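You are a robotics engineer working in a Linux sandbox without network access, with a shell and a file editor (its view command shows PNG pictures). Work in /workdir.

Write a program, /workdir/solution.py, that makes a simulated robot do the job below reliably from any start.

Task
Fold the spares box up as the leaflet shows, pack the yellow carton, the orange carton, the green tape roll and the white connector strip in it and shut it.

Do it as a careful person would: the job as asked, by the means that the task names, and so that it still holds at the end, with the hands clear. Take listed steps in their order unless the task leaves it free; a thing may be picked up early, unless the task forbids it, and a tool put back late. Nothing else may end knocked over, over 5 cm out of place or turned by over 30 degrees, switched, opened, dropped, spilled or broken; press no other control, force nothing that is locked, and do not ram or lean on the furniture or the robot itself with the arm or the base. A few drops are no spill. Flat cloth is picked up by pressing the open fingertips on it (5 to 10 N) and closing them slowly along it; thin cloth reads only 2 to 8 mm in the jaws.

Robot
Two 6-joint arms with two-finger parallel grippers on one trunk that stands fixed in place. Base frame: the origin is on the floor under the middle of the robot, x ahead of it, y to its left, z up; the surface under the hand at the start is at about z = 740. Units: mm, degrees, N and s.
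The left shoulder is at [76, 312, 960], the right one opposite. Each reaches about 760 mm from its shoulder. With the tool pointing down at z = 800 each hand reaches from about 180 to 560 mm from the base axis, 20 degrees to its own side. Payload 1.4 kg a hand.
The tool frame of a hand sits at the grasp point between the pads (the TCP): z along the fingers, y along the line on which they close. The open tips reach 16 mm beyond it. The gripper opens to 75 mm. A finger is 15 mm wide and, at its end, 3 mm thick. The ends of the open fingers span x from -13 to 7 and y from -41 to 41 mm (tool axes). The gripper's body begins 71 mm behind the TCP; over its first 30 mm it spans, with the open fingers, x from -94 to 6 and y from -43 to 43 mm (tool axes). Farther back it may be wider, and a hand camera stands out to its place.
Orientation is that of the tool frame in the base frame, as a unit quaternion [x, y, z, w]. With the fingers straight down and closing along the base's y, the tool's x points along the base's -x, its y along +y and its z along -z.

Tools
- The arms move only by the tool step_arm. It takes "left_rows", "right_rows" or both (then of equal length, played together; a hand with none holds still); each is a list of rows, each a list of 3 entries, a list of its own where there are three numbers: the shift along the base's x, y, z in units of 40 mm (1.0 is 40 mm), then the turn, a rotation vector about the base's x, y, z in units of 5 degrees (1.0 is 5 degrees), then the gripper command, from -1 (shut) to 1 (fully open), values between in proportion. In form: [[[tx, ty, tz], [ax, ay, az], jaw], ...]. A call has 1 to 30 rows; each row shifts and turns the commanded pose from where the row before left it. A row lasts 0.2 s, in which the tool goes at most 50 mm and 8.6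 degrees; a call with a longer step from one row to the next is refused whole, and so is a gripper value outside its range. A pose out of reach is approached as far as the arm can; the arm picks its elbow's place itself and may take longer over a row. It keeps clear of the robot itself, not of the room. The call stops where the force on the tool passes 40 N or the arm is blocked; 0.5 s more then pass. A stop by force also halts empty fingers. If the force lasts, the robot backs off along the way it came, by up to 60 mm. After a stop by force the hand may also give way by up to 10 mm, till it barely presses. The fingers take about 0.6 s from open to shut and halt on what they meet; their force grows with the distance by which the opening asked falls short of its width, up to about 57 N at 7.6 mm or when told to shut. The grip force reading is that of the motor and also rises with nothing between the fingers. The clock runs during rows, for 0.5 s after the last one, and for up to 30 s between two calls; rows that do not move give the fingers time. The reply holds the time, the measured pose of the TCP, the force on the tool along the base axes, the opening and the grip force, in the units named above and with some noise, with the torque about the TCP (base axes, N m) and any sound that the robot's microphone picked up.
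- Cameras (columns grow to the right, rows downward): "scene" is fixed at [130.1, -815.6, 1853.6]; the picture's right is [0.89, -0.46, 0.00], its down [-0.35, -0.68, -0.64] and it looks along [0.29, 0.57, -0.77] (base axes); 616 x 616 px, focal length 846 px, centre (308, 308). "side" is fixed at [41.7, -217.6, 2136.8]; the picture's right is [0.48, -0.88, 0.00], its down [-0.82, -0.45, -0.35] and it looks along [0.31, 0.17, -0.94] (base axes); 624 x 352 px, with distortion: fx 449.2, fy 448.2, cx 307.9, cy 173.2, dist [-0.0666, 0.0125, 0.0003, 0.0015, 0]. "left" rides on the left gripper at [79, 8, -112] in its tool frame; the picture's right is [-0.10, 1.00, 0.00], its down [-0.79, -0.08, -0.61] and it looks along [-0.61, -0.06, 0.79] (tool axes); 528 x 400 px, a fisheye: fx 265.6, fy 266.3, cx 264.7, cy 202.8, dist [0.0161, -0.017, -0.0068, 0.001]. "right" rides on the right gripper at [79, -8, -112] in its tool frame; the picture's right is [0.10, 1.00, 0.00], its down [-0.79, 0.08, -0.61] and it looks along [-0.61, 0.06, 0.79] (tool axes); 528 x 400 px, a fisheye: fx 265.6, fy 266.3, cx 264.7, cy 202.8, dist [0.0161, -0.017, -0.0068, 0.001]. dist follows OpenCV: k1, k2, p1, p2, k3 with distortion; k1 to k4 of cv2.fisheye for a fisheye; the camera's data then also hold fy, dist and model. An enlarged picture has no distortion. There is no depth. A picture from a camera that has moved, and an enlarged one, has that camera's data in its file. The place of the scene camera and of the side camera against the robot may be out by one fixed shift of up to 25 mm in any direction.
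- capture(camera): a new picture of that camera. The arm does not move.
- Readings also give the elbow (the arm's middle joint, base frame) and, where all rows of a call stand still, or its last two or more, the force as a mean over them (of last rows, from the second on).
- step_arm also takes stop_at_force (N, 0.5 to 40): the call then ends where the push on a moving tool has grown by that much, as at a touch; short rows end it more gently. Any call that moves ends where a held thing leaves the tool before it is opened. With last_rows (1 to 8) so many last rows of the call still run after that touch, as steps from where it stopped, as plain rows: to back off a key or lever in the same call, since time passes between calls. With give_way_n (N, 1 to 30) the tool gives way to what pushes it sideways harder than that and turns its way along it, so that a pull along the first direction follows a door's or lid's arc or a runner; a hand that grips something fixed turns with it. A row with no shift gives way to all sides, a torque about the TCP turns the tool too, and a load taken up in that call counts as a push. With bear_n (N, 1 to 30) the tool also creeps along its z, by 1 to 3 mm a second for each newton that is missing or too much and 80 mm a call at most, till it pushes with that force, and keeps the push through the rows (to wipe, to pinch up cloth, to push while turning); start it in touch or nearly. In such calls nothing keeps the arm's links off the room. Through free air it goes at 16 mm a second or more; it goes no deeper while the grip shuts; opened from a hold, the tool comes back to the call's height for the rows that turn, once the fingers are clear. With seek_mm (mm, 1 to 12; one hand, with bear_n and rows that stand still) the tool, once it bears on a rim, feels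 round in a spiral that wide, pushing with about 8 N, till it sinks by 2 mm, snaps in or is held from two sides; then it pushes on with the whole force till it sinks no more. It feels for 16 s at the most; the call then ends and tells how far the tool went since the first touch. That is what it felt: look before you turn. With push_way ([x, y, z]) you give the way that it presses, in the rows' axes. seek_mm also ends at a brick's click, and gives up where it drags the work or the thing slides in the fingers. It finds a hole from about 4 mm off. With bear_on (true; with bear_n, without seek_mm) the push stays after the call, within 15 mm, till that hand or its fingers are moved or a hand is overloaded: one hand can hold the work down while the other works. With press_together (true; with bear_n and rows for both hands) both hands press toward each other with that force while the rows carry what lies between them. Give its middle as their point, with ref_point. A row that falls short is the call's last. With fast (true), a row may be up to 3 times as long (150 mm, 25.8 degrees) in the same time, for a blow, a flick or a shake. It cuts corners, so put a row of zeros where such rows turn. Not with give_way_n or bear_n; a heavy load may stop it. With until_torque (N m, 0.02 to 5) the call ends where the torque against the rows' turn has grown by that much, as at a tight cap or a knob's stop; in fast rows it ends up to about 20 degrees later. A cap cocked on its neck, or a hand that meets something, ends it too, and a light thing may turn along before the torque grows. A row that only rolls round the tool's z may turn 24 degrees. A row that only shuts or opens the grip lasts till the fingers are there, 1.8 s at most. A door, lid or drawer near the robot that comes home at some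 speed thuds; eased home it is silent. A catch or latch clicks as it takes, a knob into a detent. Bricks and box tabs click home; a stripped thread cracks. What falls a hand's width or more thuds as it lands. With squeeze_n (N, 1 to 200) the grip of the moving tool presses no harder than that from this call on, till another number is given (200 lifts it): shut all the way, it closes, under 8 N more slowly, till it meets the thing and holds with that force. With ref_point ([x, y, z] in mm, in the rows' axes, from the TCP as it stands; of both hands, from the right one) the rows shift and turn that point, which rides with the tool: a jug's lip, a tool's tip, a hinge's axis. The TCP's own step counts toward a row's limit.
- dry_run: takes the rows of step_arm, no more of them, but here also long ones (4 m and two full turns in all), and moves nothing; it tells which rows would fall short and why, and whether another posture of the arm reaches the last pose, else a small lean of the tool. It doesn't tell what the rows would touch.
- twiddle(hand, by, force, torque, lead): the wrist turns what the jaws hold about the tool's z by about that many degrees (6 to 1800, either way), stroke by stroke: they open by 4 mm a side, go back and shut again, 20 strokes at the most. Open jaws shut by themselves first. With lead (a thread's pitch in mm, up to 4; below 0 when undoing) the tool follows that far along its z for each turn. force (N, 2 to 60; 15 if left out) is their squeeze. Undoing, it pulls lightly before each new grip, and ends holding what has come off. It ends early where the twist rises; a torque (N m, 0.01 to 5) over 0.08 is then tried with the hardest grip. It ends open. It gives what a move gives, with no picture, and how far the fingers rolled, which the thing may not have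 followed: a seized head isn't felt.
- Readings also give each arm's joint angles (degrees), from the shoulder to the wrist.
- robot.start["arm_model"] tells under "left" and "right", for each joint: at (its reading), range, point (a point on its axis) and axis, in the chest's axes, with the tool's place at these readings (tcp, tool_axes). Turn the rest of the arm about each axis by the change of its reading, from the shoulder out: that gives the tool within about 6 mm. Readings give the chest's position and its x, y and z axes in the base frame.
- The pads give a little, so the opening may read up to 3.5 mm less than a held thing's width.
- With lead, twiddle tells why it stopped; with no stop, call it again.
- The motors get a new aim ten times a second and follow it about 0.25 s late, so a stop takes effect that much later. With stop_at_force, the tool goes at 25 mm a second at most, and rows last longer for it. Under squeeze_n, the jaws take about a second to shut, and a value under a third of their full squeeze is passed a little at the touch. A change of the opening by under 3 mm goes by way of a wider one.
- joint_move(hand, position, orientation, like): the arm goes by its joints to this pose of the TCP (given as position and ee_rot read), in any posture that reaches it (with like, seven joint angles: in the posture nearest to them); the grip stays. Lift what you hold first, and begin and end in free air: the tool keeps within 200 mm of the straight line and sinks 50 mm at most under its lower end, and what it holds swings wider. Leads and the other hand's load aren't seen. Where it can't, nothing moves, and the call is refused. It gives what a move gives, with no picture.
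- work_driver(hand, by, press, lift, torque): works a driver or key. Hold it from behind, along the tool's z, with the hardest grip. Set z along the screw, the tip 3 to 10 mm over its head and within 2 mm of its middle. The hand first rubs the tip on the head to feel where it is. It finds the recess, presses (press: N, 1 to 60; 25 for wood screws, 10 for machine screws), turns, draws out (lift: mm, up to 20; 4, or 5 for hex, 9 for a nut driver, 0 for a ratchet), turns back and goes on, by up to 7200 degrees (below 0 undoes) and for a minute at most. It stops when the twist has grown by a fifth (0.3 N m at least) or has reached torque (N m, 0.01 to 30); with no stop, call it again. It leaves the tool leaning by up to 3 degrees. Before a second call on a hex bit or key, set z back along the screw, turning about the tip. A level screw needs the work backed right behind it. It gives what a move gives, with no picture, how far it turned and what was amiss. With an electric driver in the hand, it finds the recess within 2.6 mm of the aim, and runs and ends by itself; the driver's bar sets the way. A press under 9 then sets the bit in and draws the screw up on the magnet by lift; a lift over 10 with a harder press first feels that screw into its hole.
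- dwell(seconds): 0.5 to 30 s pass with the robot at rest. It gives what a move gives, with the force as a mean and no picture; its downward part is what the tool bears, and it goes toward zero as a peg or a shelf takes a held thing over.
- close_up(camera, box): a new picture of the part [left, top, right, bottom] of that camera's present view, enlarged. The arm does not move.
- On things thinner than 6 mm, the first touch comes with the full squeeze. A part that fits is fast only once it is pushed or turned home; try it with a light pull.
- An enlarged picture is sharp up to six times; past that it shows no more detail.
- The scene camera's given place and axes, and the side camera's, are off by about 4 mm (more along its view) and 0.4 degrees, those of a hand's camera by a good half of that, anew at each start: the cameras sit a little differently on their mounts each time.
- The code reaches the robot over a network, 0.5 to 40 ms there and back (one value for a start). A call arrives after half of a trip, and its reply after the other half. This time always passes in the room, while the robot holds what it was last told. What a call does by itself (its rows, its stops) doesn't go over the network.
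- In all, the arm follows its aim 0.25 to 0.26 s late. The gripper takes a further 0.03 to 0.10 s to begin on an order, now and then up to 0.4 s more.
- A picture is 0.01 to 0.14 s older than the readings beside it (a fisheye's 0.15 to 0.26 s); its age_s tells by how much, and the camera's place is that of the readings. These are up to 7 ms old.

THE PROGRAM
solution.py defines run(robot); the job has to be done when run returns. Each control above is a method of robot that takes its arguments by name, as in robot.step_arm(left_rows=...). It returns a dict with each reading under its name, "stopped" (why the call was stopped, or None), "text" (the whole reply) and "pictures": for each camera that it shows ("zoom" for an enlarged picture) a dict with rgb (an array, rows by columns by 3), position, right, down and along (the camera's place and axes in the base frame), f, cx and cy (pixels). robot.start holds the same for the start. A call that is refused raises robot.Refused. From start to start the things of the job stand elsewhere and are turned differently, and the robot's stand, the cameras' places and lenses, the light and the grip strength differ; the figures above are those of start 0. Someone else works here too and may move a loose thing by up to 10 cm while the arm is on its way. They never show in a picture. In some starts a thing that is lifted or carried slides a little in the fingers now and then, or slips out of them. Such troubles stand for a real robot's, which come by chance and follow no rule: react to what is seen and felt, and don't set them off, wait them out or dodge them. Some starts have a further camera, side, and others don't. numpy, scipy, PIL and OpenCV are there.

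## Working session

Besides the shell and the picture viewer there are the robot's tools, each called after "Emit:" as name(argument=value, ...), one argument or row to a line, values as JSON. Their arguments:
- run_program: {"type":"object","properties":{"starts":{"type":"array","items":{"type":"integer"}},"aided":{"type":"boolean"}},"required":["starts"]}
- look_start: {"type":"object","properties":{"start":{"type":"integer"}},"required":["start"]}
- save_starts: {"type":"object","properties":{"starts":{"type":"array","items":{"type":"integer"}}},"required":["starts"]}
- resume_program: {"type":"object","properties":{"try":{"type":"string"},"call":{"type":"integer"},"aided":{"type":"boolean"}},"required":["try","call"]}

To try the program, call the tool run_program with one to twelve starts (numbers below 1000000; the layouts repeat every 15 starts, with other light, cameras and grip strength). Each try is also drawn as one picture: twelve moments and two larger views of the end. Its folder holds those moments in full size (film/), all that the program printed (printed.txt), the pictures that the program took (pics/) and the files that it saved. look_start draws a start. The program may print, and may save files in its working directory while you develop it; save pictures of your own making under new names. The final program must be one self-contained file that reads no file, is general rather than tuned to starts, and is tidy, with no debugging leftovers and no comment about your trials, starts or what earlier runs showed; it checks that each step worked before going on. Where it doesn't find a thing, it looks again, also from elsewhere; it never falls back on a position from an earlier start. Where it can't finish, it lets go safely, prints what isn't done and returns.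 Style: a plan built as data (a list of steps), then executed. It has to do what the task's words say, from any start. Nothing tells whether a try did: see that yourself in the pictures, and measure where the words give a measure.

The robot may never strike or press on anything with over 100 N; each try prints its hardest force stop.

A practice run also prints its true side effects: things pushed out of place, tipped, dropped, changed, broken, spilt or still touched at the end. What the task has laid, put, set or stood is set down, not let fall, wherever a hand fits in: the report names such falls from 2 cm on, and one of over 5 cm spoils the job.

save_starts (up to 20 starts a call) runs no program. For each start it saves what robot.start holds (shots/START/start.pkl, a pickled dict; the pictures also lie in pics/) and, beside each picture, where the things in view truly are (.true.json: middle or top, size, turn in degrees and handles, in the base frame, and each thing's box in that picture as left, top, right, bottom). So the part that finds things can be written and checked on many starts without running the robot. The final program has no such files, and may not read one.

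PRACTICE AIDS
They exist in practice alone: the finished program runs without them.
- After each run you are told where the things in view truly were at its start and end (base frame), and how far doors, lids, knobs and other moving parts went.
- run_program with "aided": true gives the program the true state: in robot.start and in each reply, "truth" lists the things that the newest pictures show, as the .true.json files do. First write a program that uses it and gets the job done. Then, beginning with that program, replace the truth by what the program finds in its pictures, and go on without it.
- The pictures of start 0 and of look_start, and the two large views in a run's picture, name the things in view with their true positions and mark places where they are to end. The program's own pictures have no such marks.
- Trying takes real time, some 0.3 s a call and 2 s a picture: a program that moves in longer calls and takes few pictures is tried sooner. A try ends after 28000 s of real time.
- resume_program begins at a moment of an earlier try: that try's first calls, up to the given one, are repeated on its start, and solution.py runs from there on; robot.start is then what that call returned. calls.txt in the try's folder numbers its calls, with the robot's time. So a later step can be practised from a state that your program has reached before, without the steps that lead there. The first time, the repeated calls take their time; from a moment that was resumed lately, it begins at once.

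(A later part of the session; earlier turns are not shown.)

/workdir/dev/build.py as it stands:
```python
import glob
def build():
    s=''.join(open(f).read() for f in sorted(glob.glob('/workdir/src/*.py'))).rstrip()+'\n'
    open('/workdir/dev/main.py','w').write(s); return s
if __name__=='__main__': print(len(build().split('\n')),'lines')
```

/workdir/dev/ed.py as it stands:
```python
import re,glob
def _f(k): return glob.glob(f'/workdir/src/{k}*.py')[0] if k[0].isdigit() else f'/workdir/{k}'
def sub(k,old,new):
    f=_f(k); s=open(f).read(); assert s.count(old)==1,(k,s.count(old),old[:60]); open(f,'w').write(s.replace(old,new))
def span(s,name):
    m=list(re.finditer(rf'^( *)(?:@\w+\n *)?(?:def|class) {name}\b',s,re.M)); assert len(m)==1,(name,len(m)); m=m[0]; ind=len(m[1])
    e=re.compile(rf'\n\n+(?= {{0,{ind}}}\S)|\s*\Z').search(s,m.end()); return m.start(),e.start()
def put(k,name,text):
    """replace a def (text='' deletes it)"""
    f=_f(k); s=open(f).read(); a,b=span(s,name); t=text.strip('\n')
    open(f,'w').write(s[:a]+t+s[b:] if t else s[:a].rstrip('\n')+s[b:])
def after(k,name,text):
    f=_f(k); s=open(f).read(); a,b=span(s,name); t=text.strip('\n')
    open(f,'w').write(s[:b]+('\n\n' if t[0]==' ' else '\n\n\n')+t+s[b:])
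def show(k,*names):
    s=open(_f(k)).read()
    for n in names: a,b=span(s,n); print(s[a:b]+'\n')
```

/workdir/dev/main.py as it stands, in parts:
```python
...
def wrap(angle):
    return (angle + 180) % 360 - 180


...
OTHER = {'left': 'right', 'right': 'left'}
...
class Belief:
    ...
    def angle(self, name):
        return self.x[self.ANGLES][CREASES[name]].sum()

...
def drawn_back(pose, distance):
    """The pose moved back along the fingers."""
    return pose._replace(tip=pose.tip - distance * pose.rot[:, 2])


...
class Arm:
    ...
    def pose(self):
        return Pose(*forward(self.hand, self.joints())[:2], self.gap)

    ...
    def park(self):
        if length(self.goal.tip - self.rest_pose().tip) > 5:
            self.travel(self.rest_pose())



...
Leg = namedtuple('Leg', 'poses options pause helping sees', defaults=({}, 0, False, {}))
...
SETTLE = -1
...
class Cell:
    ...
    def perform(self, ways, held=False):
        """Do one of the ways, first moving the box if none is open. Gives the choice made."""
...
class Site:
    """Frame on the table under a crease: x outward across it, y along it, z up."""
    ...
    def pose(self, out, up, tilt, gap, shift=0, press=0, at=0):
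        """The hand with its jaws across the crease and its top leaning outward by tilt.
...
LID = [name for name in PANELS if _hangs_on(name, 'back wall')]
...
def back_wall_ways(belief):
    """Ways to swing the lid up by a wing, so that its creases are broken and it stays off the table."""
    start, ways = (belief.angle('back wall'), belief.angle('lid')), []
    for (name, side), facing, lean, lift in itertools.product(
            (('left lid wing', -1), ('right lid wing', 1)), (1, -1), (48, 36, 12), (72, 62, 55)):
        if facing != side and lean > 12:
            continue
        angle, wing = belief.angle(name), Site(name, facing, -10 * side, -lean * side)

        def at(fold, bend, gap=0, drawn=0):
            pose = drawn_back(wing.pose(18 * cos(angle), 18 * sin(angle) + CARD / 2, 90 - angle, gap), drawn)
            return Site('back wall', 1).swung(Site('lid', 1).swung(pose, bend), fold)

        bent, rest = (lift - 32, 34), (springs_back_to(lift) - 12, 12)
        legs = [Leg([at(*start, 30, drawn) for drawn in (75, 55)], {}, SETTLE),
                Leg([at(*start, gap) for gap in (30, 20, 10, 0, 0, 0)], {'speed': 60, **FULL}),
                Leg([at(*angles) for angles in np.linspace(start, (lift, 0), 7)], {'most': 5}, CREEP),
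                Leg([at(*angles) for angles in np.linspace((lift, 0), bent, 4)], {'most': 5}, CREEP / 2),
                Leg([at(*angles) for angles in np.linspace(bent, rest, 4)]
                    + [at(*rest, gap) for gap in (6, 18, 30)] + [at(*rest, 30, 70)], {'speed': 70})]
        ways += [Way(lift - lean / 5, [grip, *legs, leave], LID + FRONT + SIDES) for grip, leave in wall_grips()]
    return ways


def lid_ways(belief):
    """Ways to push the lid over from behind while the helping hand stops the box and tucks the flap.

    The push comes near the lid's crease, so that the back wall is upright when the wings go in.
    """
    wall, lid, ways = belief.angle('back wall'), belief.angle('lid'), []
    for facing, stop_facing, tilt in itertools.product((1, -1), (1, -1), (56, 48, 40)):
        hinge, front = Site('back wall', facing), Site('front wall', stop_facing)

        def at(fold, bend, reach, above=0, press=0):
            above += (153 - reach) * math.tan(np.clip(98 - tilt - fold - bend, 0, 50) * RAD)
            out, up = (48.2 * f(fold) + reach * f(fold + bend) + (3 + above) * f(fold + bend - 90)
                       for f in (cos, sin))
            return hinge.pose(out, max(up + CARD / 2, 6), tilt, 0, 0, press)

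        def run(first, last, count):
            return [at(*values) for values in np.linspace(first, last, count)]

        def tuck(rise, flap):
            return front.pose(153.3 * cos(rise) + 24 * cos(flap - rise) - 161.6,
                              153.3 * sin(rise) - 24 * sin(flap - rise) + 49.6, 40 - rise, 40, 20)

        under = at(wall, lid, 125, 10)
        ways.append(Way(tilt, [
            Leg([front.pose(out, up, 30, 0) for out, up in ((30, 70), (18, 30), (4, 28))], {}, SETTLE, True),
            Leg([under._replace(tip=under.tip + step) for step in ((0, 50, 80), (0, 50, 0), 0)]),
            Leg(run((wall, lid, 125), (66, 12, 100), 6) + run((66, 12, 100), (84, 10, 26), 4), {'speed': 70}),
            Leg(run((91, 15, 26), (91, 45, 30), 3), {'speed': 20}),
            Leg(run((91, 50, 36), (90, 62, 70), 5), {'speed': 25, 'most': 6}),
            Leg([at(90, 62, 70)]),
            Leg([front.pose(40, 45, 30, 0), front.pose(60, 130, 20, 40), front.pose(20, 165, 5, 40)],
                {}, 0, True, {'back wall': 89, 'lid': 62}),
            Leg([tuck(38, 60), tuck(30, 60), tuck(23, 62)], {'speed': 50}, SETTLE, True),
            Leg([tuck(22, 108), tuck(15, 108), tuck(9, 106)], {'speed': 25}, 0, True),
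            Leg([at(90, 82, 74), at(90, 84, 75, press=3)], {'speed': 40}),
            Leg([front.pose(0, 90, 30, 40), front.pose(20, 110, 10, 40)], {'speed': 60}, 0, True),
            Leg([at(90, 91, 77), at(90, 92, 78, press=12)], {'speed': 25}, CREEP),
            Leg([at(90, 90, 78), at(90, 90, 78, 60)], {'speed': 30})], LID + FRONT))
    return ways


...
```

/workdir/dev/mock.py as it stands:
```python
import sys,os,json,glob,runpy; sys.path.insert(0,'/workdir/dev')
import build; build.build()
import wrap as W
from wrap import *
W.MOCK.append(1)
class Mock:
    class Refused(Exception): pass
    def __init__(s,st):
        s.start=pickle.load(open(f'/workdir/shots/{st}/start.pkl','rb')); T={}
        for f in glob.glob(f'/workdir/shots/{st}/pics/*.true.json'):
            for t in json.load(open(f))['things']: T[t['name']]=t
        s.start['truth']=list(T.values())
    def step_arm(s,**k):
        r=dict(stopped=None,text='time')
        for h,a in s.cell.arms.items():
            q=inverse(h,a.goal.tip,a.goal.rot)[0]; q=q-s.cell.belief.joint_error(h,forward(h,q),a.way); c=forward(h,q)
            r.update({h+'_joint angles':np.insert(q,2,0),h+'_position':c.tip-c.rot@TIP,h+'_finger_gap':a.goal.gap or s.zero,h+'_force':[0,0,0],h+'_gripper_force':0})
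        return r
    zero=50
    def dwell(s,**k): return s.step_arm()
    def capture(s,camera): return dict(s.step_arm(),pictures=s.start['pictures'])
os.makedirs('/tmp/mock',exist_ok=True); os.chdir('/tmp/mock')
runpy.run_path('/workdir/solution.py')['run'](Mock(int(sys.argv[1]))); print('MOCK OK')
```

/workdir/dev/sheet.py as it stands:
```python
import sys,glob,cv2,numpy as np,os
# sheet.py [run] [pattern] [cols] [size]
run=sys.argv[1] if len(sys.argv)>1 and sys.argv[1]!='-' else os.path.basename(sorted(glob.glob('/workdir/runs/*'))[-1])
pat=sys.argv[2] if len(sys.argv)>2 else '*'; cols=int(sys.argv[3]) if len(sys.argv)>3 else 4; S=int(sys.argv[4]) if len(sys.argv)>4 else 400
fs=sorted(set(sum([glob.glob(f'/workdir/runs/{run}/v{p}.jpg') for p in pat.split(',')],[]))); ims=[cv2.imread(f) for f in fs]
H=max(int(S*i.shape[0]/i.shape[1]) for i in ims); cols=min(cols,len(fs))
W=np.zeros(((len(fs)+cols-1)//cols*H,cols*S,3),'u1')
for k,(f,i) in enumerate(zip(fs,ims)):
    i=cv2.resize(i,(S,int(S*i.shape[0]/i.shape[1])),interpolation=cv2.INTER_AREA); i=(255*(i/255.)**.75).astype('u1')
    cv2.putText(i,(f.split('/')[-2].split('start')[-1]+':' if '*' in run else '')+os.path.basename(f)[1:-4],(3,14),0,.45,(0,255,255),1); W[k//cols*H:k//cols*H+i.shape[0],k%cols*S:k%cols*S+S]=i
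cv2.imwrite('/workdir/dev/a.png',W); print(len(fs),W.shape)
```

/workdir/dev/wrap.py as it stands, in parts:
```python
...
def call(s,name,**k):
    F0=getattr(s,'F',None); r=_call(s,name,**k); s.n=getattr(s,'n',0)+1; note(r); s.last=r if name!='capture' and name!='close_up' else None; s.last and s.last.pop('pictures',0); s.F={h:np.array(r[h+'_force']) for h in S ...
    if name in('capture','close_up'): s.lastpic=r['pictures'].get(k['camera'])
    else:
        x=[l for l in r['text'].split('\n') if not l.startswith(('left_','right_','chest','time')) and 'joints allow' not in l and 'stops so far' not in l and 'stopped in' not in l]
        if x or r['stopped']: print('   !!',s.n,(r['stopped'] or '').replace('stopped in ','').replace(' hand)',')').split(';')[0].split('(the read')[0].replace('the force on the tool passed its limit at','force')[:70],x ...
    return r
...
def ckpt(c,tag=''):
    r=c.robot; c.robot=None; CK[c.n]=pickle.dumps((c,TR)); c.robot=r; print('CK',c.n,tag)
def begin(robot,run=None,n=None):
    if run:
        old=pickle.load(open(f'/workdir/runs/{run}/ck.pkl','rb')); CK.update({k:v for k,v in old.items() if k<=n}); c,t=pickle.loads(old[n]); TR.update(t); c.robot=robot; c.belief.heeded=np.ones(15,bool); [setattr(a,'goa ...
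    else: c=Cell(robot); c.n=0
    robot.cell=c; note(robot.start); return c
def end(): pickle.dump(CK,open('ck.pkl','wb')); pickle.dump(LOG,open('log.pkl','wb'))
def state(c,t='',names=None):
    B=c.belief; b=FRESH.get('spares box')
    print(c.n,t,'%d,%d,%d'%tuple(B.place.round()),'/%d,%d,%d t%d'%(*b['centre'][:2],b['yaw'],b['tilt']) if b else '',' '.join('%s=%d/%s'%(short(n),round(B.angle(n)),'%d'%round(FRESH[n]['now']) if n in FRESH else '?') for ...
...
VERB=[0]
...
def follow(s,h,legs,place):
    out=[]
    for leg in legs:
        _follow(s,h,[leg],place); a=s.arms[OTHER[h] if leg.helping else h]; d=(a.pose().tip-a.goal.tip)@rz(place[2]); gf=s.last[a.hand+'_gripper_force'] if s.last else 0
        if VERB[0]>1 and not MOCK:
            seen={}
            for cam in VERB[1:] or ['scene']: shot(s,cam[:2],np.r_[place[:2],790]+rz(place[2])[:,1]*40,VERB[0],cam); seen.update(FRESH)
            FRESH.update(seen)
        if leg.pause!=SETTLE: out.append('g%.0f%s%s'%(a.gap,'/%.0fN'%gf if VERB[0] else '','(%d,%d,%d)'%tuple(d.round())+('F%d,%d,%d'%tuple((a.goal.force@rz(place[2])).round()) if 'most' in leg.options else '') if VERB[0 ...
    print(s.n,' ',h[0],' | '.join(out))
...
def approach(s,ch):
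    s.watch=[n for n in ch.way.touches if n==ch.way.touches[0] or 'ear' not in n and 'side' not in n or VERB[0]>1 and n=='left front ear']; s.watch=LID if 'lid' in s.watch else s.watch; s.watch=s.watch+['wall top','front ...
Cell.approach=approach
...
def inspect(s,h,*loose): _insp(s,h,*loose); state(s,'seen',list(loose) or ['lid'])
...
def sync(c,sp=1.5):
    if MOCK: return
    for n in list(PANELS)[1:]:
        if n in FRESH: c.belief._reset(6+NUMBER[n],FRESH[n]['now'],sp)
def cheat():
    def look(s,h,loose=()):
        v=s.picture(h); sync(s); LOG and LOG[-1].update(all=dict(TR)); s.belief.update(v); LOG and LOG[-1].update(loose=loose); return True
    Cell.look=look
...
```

View /workdir/dev/a.png

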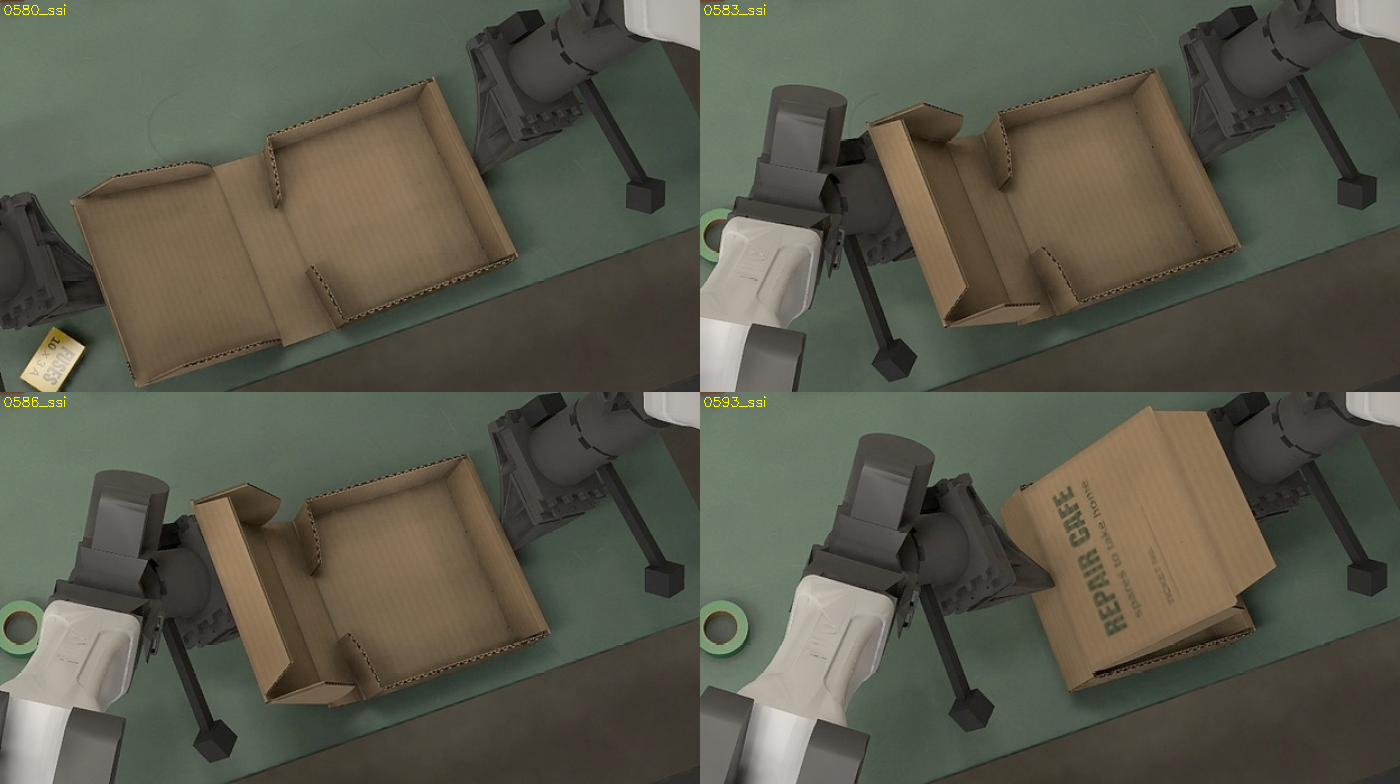

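```bash
cd /workdir/dev && python3 - <<'EOF'
from ed import *
sub('70',"""            Leg([front.pose(out, up, 30, 0) for out, up in ((30, 70), (18, 30), (4, 28))], {}, SETTLE, True),
""","""            Leg([on_wall(100), on_wall(60)], {}, SETTLE, True),
            Leg([on_wall(53), on_wall(52, 12)], {'speed': 15}, 0, True),
""")
sub('70',"""[front.pose(40, 45, 30, 0), front.pose(60, 130, 20, 40)""","""[on_wall(52), on_wall(62), front.pose(50, 75, 30, 0), front.pose(60, 130, 20, 40)""")
sub('70',"""        def tuck(rise""","""        def on_wall(up, press=0):
            return front.pose(-3.5, up, 32, 0, 0, press)

        def tuck(rise""")
sub('dev/wrap.py',"""if n in FRESH))""","""if n in FRESH)+(' T%d'%FRESH['spares box']['tilt'] if FRESH.get('spares box',{}).get('tilt',0)>2 else ''))""")
sub('dev/wrap.py',"s.watch=LID if","s.watch=LID[:3] if")
EOF
cd /workdir; cat > solution.py <<'EOF'
import sys
sys.path.insert(0,'/workdir/dev')
from wrap import *
def run(robot):
  c=begin(robot,'080_start14',567); B=c.belief; cheat()
  try:
    VERB[:]=[170,'side','scene']
    h=c.perform(lid_ways(B)).hand; sync(c); c.arms[h].park(); c.call('dwell',seconds=30); c.inspect(OTHER[h],'lid'); state(c); ckpt(c)
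  finally: end()
EOF
python3 dev/mock.py 14 | tail -1 | cut -c1-200
```

```text
MOCK OK
```

Emit:
resume_program(
  try="080_start14",
  call=567,
  aided=true,
)

```text
start 14: the program ran to its end; ended at 1329 s after 67 calls; force stops 0; side effects: sb box flap is still touched; picture: runs/081_start14/film.png
truly, at the start (base frame, mm): spares box middle [443.0, -263.0, 741.0], turned -14.0 degrees; yellow carton middle [357.0, 113.0, 749.0], turned 131.0 degrees; spares box inside top [443.0, -261.0, 743.0], turned -14.0 degrees; orange carton middle [723.0, 91.0, 749.0], turned -16.0 degrees; green tape roll middle [465.0, 114.0, 749.0], turned 155.0 degrees; white connector strip middle [542.0, 188.0, 748.0], turned -163.0 degrees; brass thumb nut middle [355.0, 515.0, 747.0], turned -90.0 degrees; spares box left side middle [335.0, -236.0, 741.0], turned to 0.0 degrees (shut 90.0, open 0.0); rusty burr middle [355.0, 425.0, 755.0], turned -90.0 degrees; ring burr middle [355.0, 590.0, 752.0], turned -90.0 degrees; coffee grinder middle [495.0, 515.0, 808.0], turned -90.0 degrees; spares box left back ear middle [361.0, -134.0, 741.0], turned to 0.0 degrees (shut 90.0, open 0.0); spares box back wall middle [468.0, -160.0, 741.0], turned to -0.0 degrees (shut 90.0, open 0.0); spares box left front ear middle [309.0, -341.0, 741.0], turned to -0.0 degrees (shut 90.0, open 0.0); spares box front wall middle [417.0, -366.0, 741.0], turned to -0.0 degrees (shut 90.0, open 0.0); new burr middle [400.0, 355.0, 755.0], turned -90.0 degrees
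truly, at the end (base frame, mm): spares box middle [403.0, -209.0, 742.0], turned 9.0 degrees; yellow carton middle [350.0, 162.0, 749.0], turned 129.0 degrees; spares box inside top [403.0, -208.0, 744.0], turned 9.0 degrees; orange carton middle [723.0, 91.0, 749.0], turned -16.0 degrees; green tape roll middle [466.0, 155.0, 749.0], turned 135.0 degrees; white connector strip middle [542.0, 188.0, 748.0], turned -163.0 degrees; spares box lid flap middle [375.0, -32.0, 908.0], turned to 55.7 degrees (shut 90.0, open 0.0); spares box lid middle [378.0, -52.0, 821.0], turned to 55.4 degrees (shut 90.0, open 0.0); spares box right lid wing middle [461.0, -54.0, 831.0], turned to 90.5 degrees (shut 90.0, open 0.0); spares box left lid wing middle [300.0, -81.0, 831.0], turned to 92.1 degrees (shut 90.0, open 0.0); spares box right back ear middle [452.0, -128.0, 766.0], turned to 103.4 degrees (shut 90.0, open 0.0); spares box left back ear middle [332.0, -148.0, 766.0], turned to 103.4 degrees (shut 90.0, open 0.0); spares box back wall middle [386.0, -105.0, 746.0], turned to 11.6 degrees (shut 90.0, open 0.0); spares box right side middle [489.0, -195.0, 766.0], turned to 88.4 degrees (shut 90.0, open 0.0); spares box left side middle [317.0, -223.0, 766.0], turned to 88.4 degrees (shut 90.0, open 0.0); rusty burr middle [355.0, 425.0, 755.0], turned -90.0 degrees
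truly, parts that move: spares box left side turns from 90 (shut) to 0 (open) degrees: 0 at the start, 0 to 89.5 on the way, 88.4 at the end; spares box left back ear turns from 90 (shut) to 0 (open) degrees: 0 at the start, 0 to 172 on the way, 103.4 at the end; spares box back wall turns from 90 (shut) to 0 (open) degrees: -0 at the start, -0 to 36 on the way, 11.6 at the end; spares box left front ear turns from 90 (shut) to 0 (open) degrees: -0 at the start, -0 to 90.4 on the way, 89.9 at the end; spares box front wall turns from 90 (shut) to 0 (open) degrees: -0 at the start, -0 to 90.6 on the way, 89.6 at the end; spares box lid flap turns from 90 (shut) to 0 (open) degrees: 60 at the start, 55.7 to 77.6 on the way, 55.7 at the end; spares box lid turns from 90 (shut) to 0 (open) degrees: -0 at the start, -0 to 128.2 on the way, 55.4 at the end; spares box left lid wing turns from 90 (shut) to 0 (open) degrees: 92 at the start, 89.7 to 117 on the way, 92.1 at the end
   NOFIT 572 [ 45. 122.]
   NOFIT 603 [15. 33.]
630   l g0/46N(-4,0,-4) l17 lf60 | g0/43N(-5,0,-3) l17 lf60 | g0/42N(-1,4,27) bw28 l84 lf60 | g0/43N(2,-2,10) bw27 l111 lf60 | g0/43N(-3,1,-2)F0,-1,-1 bw34 l120 lf60 | g0/43N(-2,0,-1) bw33 l120 lf60 | g40/0N(0,4,-5) bw30 l121 lf60 | g40/0N(-2,1,2) bw29 l127 lf78 | g0/42N(1,4,9) bw32 l127 lf77 | g40/0N(-2,2,-5) bw33 l127 lf60 | g0/43N(4,-6,10) bw36 l128 lf60 | g0/43N(-1,0,-7) bw24 l113 lf60
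   NOFIT 634 [  4. 117.]
634 seen 392,-161,1 /403,-209,9 t1 l=55/55 [  4. 117.]
634  392,-161,1 /403,-209,9 t1 fw=90/? wt=77/? iw=179/? bw=12/12 l=55/55 lf=56/56 rs=88/88 rfe=90/? rbe=103/103 rlw=90/90 ls=88/88 lfe=90/? lbe=103/103 llw=92/92 [  4. 117.]
CK 634
```

```bash
cd /workdir/dev && python3 - <<'EOF'
from ed import *
sub('70',"""            Leg(run((wall, lid, 125), (66, 12, 100), 6) + run((66, 12, 100), (84, 10, 26), 4), {'speed': 70}),
            Leg(run((91, 15, 26), (91, 45, 30), 3), {'speed': 20}),
""","""            Leg(run((wall, lid, 125), (*leaning, 115), 5) + [at(*leaning, 6)], {'speed': 70}),
            Leg(run((*leaning, 6), (92, 20, 6), 6), {'speed': 30, 'most': 5}, CREEP),
            Leg(run((91, 25, 16), (91, 45, 30), 3), {'speed': 20, 'most': 5}),
""")
sub('70',"""        under = at(wall, lid, 125, 10)
""","""        under, leaning = at(wall, lid, 125, 10), np.multiply((0.56, 0.44), 123 - tilt)
""")
sub('70',"(lift - 32, 34)","(lift - 26, 28)")
EOF
cd /workdir; python3 dev/mock.py 14 | tail -1 | cut -c1-200
```

```text
MOCK OK
```

Emit:
resume_program(
  try="080_start14",
  call=567,
  aided=true,
)

```text
start 14: the program ran to its end; ended at 1350 s after 79 calls; force stops 0; side effects: none; picture: runs/082_start14/film.png
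truly, at the start (base frame, mm): spares box middle [443.0, -263.0, 741.0], turned -14.0 degrees; yellow carton middle [357.0, 113.0, 749.0], turned 131.0 degrees; spares box inside top [443.0, -261.0, 743.0], turned -14.0 degrees; orange carton middle [723.0, 91.0, 749.0], turned -16.0 degrees; green tape roll middle [465.0, 114.0, 749.0], turned 155.0 degrees; white connector strip middle [542.0, 188.0, 748.0], turned -163.0 degrees; brass thumb nut middle [355.0, 515.0, 747.0], turned -90.0 degrees; spares box left side middle [335.0, -236.0, 741.0], turned to 0.0 degrees (shut 90.0, open 0.0); rusty burr middle [355.0, 425.0, 755.0], turned -90.0 degrees; ring burr middle [355.0, 590.0, 752.0], turned -90.0 degrees; coffee grinder middle [495.0, 515.0, 808.0], turned -90.0 degrees; spares box left back ear middle [361.0, -134.0, 741.0], turned to 0.0 degrees (shut 90.0, open 0.0); spares box back wall middle [468.0, -160.0, 741.0], turned to -0.0 degrees (shut 90.0, open 0.0); spares box left front ear middle [309.0, -341.0, 741.0], turned to -0.0 degrees (shut 90.0, open 0.0); spares box front wall middle [417.0, -366.0, 741.0], turned to -0.0 degrees (shut 90.0, open 0.0); new burr middle [400.0, 355.0, 755.0], turned -90.0 degrees
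truly, at the end (base frame, mm): spares box middle [389.0, -152.0, 741.0], turned 0.0 degrees; yellow carton middle [350.0, 162.0, 749.0], turned 129.0 degrees; spares box inside top [389.0, -150.0, 743.0], turned 0.0 degrees; orange carton middle [723.0, 91.0, 749.0], turned -16.0 degrees; green tape roll middle [466.0, 155.0, 749.0], turned 135.0 degrees; white connector strip middle [542.0, 188.0, 748.0], turned -163.0 degrees; spares box lid flap middle [388.0, -66.0, 944.0], turned to 31.2 degrees (shut 90.0, open 0.0); spares box lid middle [388.0, -46.0, 853.0], turned to 49.7 degrees (shut 90.0, open 0.0); spares box left lid wing middle [306.0, -65.0, 854.0], turned to 89.6 degrees (shut 90.0, open 0.0); spares box right lid wing middle [470.0, -64.0, 854.0], turned to 89.9 degrees (shut 90.0, open 0.0); spares box wall top middle [389.0, -231.0, 790.0], turned to 77.7 degrees (shut 90.0, open 0.0); spares box left side middle [302.0, -153.0, 766.0], turned to 89.0 degrees (shut 90.0, open 0.0); spares box left back ear middle [328.0, -72.0, 766.0], turned to 85.8 degrees (shut 90.0, open 0.0); spares box inner wall middle [389.0, -227.0, 767.0], turned to 101.2 degrees (shut 90.0, open 0.0); spares box right back ear middle [448.0, -71.0, 766.0], turned to 85.8 degrees (shut 90.0, open 0.0); spares box right side middle [476.0, -151.0, 766.0], turned to 89.0 degrees (shut 90.0, open 0.0)
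truly, parts that move: spares box left side turns from 90 (shut) to 0 (open) degrees: 0 at the start, 0 to 89 on the way, 89 at the end; spares box left back ear turns from 90 (shut) to 0 (open) degrees: 0 at the start, 0 to 90.1 on the way, 85.8 at the end; spares box back wall turns from 90 (shut) to 0 (open) degrees: -0 at the start, -0 to 90.6 on the way, 83.9 at the end; spares box left front ear turns from 90 (shut) to 0 (open) degrees: -0 at the start, -0 to 90.4 on the way, 89.6 at the end; spares box front wall turns from 90 (shut) to 0 (open) degrees: -0 at the start, -0 to 90.6 on the way, 89.5 at the end; spares box lid flap turns from 90 (shut) to 0 (open) degrees: 59.9 at the start, 13.3 to 60.9 on the way, 31.2 at the end; spares box left lid wing turns from 90 (shut) to 0 (open) degrees: 89.7 at the start, 89.6 to 89.7 on the way, 89.6 at the end; spares box lid turns from 90 (shut) to 0 (open) degrees: 17.3 at the start, 17.3 to 87.6 on the way, 49.7 at the end
   NOFIT 615 [18. 31.]
642   l g0/46N(-4,-1,-4) l17 lf60 | g0/46N(-3,0,-1) l17 lf60 | g0/47N(-1,6,-4) bw25 l34 | g0/46N(-2,-7,8)F0,-3,2 bw90 l30 | g0/46N(-1,2,3)F0,-2,1 bw90 l36 | g0/46N(1,-3,4)F0,-4,-1 bw90 l62 lf59 | g0/46N(1,-3,4) bw90 l62 lf59 | g40/0N(0,4,-4) bw90 l62 lf59 | g40/0N(-3,0,-3) bw90 l82 lf61 | g0/46N(1,0,2) bw90 l84 lf51 | g40/0N(-1,2,-5) bw90 l85 lf46 | g0/46N(3,-1,4) bw91 l88 lf13 | g0/46N(0,1,-7) bw84 l68 lf31
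   NOFIT 646 [ 4. 32.]
646 seen 391,-161,1 /389,-152,0 t0 l=50/50 [ 4. 32.]
646  391,-161,1 /389,-152,0 t0 fw=90/? wt=78/78 iw=179/101 bw=84/? l=50/50 lf=31/31 rs=89/89 rfe=90/? rbe=86/86 rlw=90/90 ls=89/89 lfe=90/? lbe=86/86 llw=90/90 [ 4. 32.]
CK 646
```

```bash
cd /workdir && python3 dev/sheet.py - '061[2-9]_s*,062[0-9]_ssc,0615_r' 4 450
```

```text
7 (900, 1800, 3)
```

View /workdir/dev/a.png

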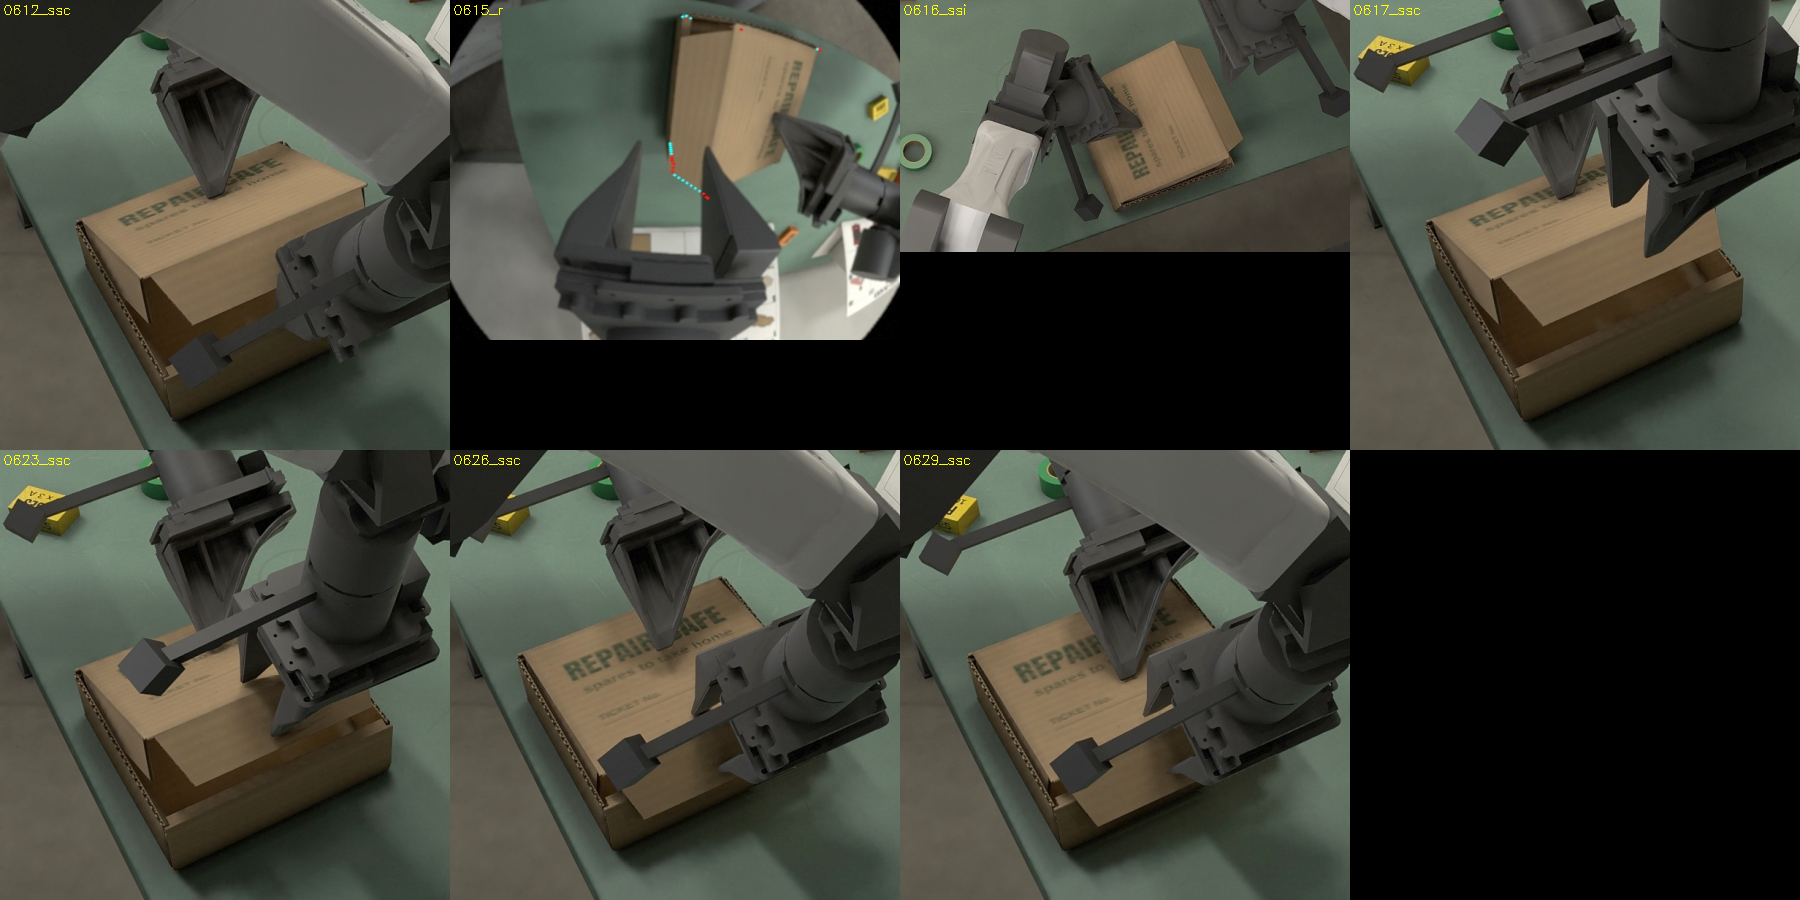

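```bash
cd /workdir/dev && python3 - <<'EOF'
from ed import *
put('70','lid_ways','''
def lid_ways(belief):
    """Ways to push the lid over from behind while the helping hand holds the box and tucks the flap.

    The push begins at the lid's crease and only ever slides away from it, so that the back wall
    is upright when the wings go in. The lower finger then backs the box up against the tuck.
    """
    wall, lid, ways = belief.angle('back wall'), belief.angle('lid'), []
    for facing, front_facing, tilt in itertools.product((1, -1), (1, -1), (54, 47, 40)):
        hinge, front = Site('back wall', facing), Site('front wall', front_facing)

        def at(fold, bend, reach, gap=0, above=0, press=0):
            above += (153 - reach) * math.tan(np.clip(98 - tilt - fold - bend, 0, 50) * RAD)
            out, up = (48.2 * f(fold) + reach * f(fold + bend) + (2 + above) * f(fold + bend - 90)
                       for f in (cos, sin))
            return hinge.pose(out, max(up + CARD / 2, 6), tilt, gap, -gap / 2, press, -gap / 2)

        def run(first, last, count):
            return [at(*values) for values in np.linspace(first, last, count)]

        def on_top(out, up, lean=32, gap=0, press=0):
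            return front.pose(out, up, lean, gap, 0, press)

        def tuck(rise, flap):
            return front.pose(153.3 * cos(rise) + 26 * cos(flap - rise) - 161.6,
                              153.3 * sin(rise) - 26 * sin(flap - rise) + 49.6, 44 - rise, 40, 20, 0, 20)

        under, leaning = at(wall, lid, 125, above=10), np.multiply((0.56, 0.44), 123 - tilt)
        wide, narrow = ((gap * cos(tilt) / cos(rise), gap) for rise, gap in ((28, 74), (0, 42 / sin(tilt))))
        ways.append(Way(tilt / 2, [
            Leg([on_top(-3.5, 100), on_top(-3.5, 60)], {}, SETTLE, True),
            Leg([on_top(-3.5, 53), on_top(-3.5, 52, press=12)], {'speed': 15}, 0, True),
            Leg([under._replace(tip=under.tip + step) for step in ((0, 50, 80), (0, 50, 0), 0)]),
            Leg(run((wall, lid, 125), (*leaning, 115), 5) + [at(*leaning, 6)], {'speed': 70}),
            Leg(run((*leaning, 6), (92, 20, 6), 6), {'speed': 30, 'most': 5}, CREEP),
            Leg(run((91, 25, 16, 0), (91, 45, 30, 50), 3), {'speed': 30, 'most': 5}),
            Leg(run((91, 50, 34, 60), (90, 62, *wide), 4), {'speed': 25, 'most': 6}),
            Leg([at(90, 62, *wide)]),
            Leg([on_top(-3.5, 52), on_top(-3.5, 62), on_top(50, 75), on_top(60, 130, 20, 40),
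                 on_top(20, 165, 5, 40)], {}, 0, True, {'back wall': 89, 'lid': 62}),
            Leg([tuck(40, 50), tuck(33, 50)], {'speed': 50}, SETTLE, True),
            Leg([tuck(*values) for values in ((28, 62), (27, 80), (26, 96), (24, 110), (21, 114), (15, 112),
                                              (9, 110))], {'speed': 30, 'most': 5}, 0, True),
            Leg([at(90, 81, *narrow), at(90, 82, *narrow, press=4)], {'speed': 40}),
            Leg([tuck(12, 60), on_top(-5, 90, 25, 40), on_top(-30, 90, 10, 0)], {'speed': 50}, 0, True),
            Leg([on_top(-30, 52, 10), on_top(-30, 50, 10, press=6)], {'speed': 25}, 2 * CREEP, True),
            Leg([at(90, 88, *narrow), drawn_back(at(90, 88, *narrow), 70)], {'speed': 40}),
            Leg([on_top(-30, 52, 10), on_top(-30, 110, 10)], {'speed': 40}, 0, True)], LID + FRONT))
    return ways
''')
EOF
cd /workdir; python3 dev/mock.py 14 | tail -1 | cut -c1-200
```

```text
MOCK OK
```

Emit:
resume_program(
  try="080_start14",
  call=567,
  aided=true,
)

```text
start 14: the program ran to its end; ended at 1363 s after 84 calls; force stops 0; side effects: none; picture: runs/083_start14/film.png
truly, at the start (base frame, mm): spares box middle [443.0, -263.0, 741.0], turned -14.0 degrees; yellow carton middle [357.0, 113.0, 749.0], turned 131.0 degrees; spares box inside top [443.0, -261.0, 743.0], turned -14.0 degrees; orange carton middle [723.0, 91.0, 749.0], turned -16.0 degrees; green tape roll middle [465.0, 114.0, 749.0], turned 155.0 degrees; white connector strip middle [542.0, 188.0, 748.0], turned -163.0 degrees; brass thumb nut middle [355.0, 515.0, 747.0], turned -90.0 degrees; spares box left side middle [335.0, -236.0, 741.0], turned to 0.0 degrees (shut 90.0, open 0.0); rusty burr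 middle [355.0, 425.0, 755.0], turned -90.0 degrees; ring burr middle [355.0, 590.0, 752.0], turned -90.0 degrees; coffee grinder middle [495.0, 515.0, 808.0], turned -90.0 degrees; spares box left back ear middle [361.0, -134.0, 741.0], turned to 0.0 degrees (shut 90.0, open 0.0); spares box back wall middle [468.0, -160.0, 741.0], turned to -0.0 degrees (shut 90.0, open 0.0); spares box left front ear middle [309.0, -341.0, 741.0], turned to -0.0 degrees (shut 90.0, open 0.0); spares box front wall middle [417.0, -366.0, 741.0], turned to -0.0 degrees (shut 90.0, open 0.0); new burr middle [400.0, 355.0, 755.0], turned -90.0 degrees
truly, at the end (base frame, mm): spares box middle [390.0, -158.0, 741.0], turned 3.0 degrees; yellow carton middle [350.0, 162.0, 749.0], turned 129.0 degrees; spares box inside top [390.0, -156.0, 743.0], turned 3.0 degrees; orange carton middle [723.0, 91.0, 749.0], turned -16.0 degrees; green tape roll middle [466.0, 155.0, 749.0], turned 135.0 degrees; white connector strip middle [542.0, 188.0, 748.0], turned -163.0 degrees; spares box lid middle [390.0, -151.0, 786.0], turned to 94.9 degrees (shut 90.0, open 0.0); spares box wall top middle [394.0, -236.0, 790.0], turned to 77.9 degrees (shut 90.0, open 0.0); spares box back wall middle [386.0, -75.0, 766.0], turned to 87.5 degrees (shut 90.0, open 0.0); spares box left lid wing middle [308.0, -157.0, 768.0], turned to 89.6 degrees (shut 90.0, open 0.0); spares box lid flap middle [393.0, -228.0, 763.0], turned to 84.8 degrees (shut 90.0, open 0.0); spares box inner wall middle [393.0, -233.0, 767.0], turned to 101.1 degrees (shut 90.0, open 0.0); spares box right lid wing middle [472.0, -149.0, 768.0], turned to 89.3 degrees (shut 90.0, open 0.0); spares box left side middle [303.0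, -162.0, 766.0], turned to 89.7 degrees (shut 90.0, open 0.0); spares box front wall middle [394.0, -240.0, 766.0], turned to 89.5 degrees (shut 90.0, open 0.0); spares box right side middle [476.0, -154.0, 766.0], turned to 89.7 degrees (shut 90.0, open 0.0)
truly, parts that move: spares box left side turns from 90 (shut) to 0 (open) degrees: 0 at the start, 0 to 89.7 on the way, 89.7 at the end; spares box left back ear turns from 90 (shut) to 0 (open) degrees: 0 at the start, 0 to 90.1 on the way, 89.4 at the end; spares box back wall turns from 90 (shut) to 0 (open) degrees: -0 at the start, -0 to 90.5 on the way, 87.5 at the end; spares box left front ear turns from 90 (shut) to 0 (open) degrees: -0 at the start, -0 to 90.4 on the way, 89.6 at the end; spares box front wall turns from 90 (shut) to 0 (open) degrees: -0 at the start, -0 to 90.6 on the way, 89.5 at the end; spares box lid flap turns from 90 (shut) to 0 (open) degrees: 59.9 at the start, 58.8 to 98.7 on the way, 84.8 at the end; spares box left lid wing turns from 90 (shut) to 0 (open) degrees: 89.7 at the start, 89.6 to 89.7 on the way, 89.6 at the end; spares box lid turns from 90 (shut) to 0 (open) degrees: 17.3 at the start, 17.3 to 95 on the way, 94.9 at the end
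   NOFIT 570 [ 28. 118.]
   NOFIT 614 [10. 32.]
647   l g0/46N(-1,0,-4) l17 lf60 | g0/42N(-5,0,-2) l17 lf60 | g0/43N(-2,7,-5) bw26 l36 | g0/43N(-1,-5,8)F0,-3,2 bw90 l28 | g50/0N(0,-7,11)F1,-2,1 bw90 l40 lf59 | g74/1N(1,-1,3)F1,-2,-2 bw90 l58 lf59 | g74/0N(1,-1,3) bw90 l58 lf59 | g40/0N(0,4,-4) bw90 l57 lf59 | g40/0N(0,0,-1)F1,2,1 bw86 l84 lf99 | g52/2N(3,2,1) bw86 l84 lf96 | g0/42N(-1,3,-5) bw86 l84 lf92 | g0/41N(-4,1,-8) bw88 l95 lf85 | g52/0N(-3,0,-5) bw88 l95 lf85 | g0/42N(-2,2,-6) bw88 l95 lf85
   NOFIT 651 [17. 31.]
651 seen 391,-161,1 /390,-158,3 t0 l=95/95 [17. 31.]
651  391,-161,1 /390,-158,3 t0 fw=90/90 wt=78/78 iw=179/101 bw=88/88 l=95/95 lf=85/85 rs=90/90 rfe=90/? rbe=89/? rlw=89/89 ls=90/90 lfe=90/? lbe=89/? llw=90/90 [17. 31.]
CK 651
```

```bash
cd /workdir/dev && python3 - <<'EOF'
from ed import *
sub('70',"""(24, 110), (21, 114), (15, 112),
                                              (9, 110))]""","""(24, 112), (21, 122), (15, 122),
                                              (9, 116))]""")
sub('70',"""on_top(-30, 90, 10, 0)], {'speed': 50}, 0, True),
            Leg([on_top(-30, 52, 10), on_top(-30, 50, 10, press=6)], {'speed': 25}, 2 * CREEP, True),""",
"""on_top(-16, 90, -3, 22)], {'speed': 50}, 0, True),
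            Leg([on_top(-16, 52, -3, 22), on_top(-16, 51, -3, 22, 5)], {'speed': 25}, 2 * CREEP, True),""")
sub('70',"[on_top(-30, 52, 10), on_top(-30, 110, 10)]","[on_top(-16, 52, -3, 22), on_top(-16, 110, -3, 22)]")
EOF
cd /workdir; python3 dev/sheet.py '08[03]*' '0524_r,0527_*,0529_*,0570_*,0572_*,0614_r,0651_r,0647_ssc' 4 480; cat dev/vt.py
```

```text
10 (1440, 1920, 3)
import sys,glob; sys.path.insert(0,'/workdir/dev')
import build; build.build()
from wrap import *
import wrap
for run in sys.argv[1:]:
  for l in load(run):
    B=pickle.loads(l['belief']); B.heeded=np.ones(15,bool); loose=l.get('loose') or [n for n in PANELS if B.doubt(n)>6]
    if not loose: continue
    v=View(l['pic'],l['hand'],l['motors'],l['way']); t=time.time(); ok=B.update(v,loose); sup=B.support(v)
    print(run[:3],l['n'],ok,'%.1fs'%(time.time()-t),sup.sum(1),[(short(n),round(B.angle(n),1),l['truth'].get(n,{}).get('now'),*sup[:,NUMBER[n]].astype(int).tolist()) for n in loose].__repr__().replace('np.float64',''))
```

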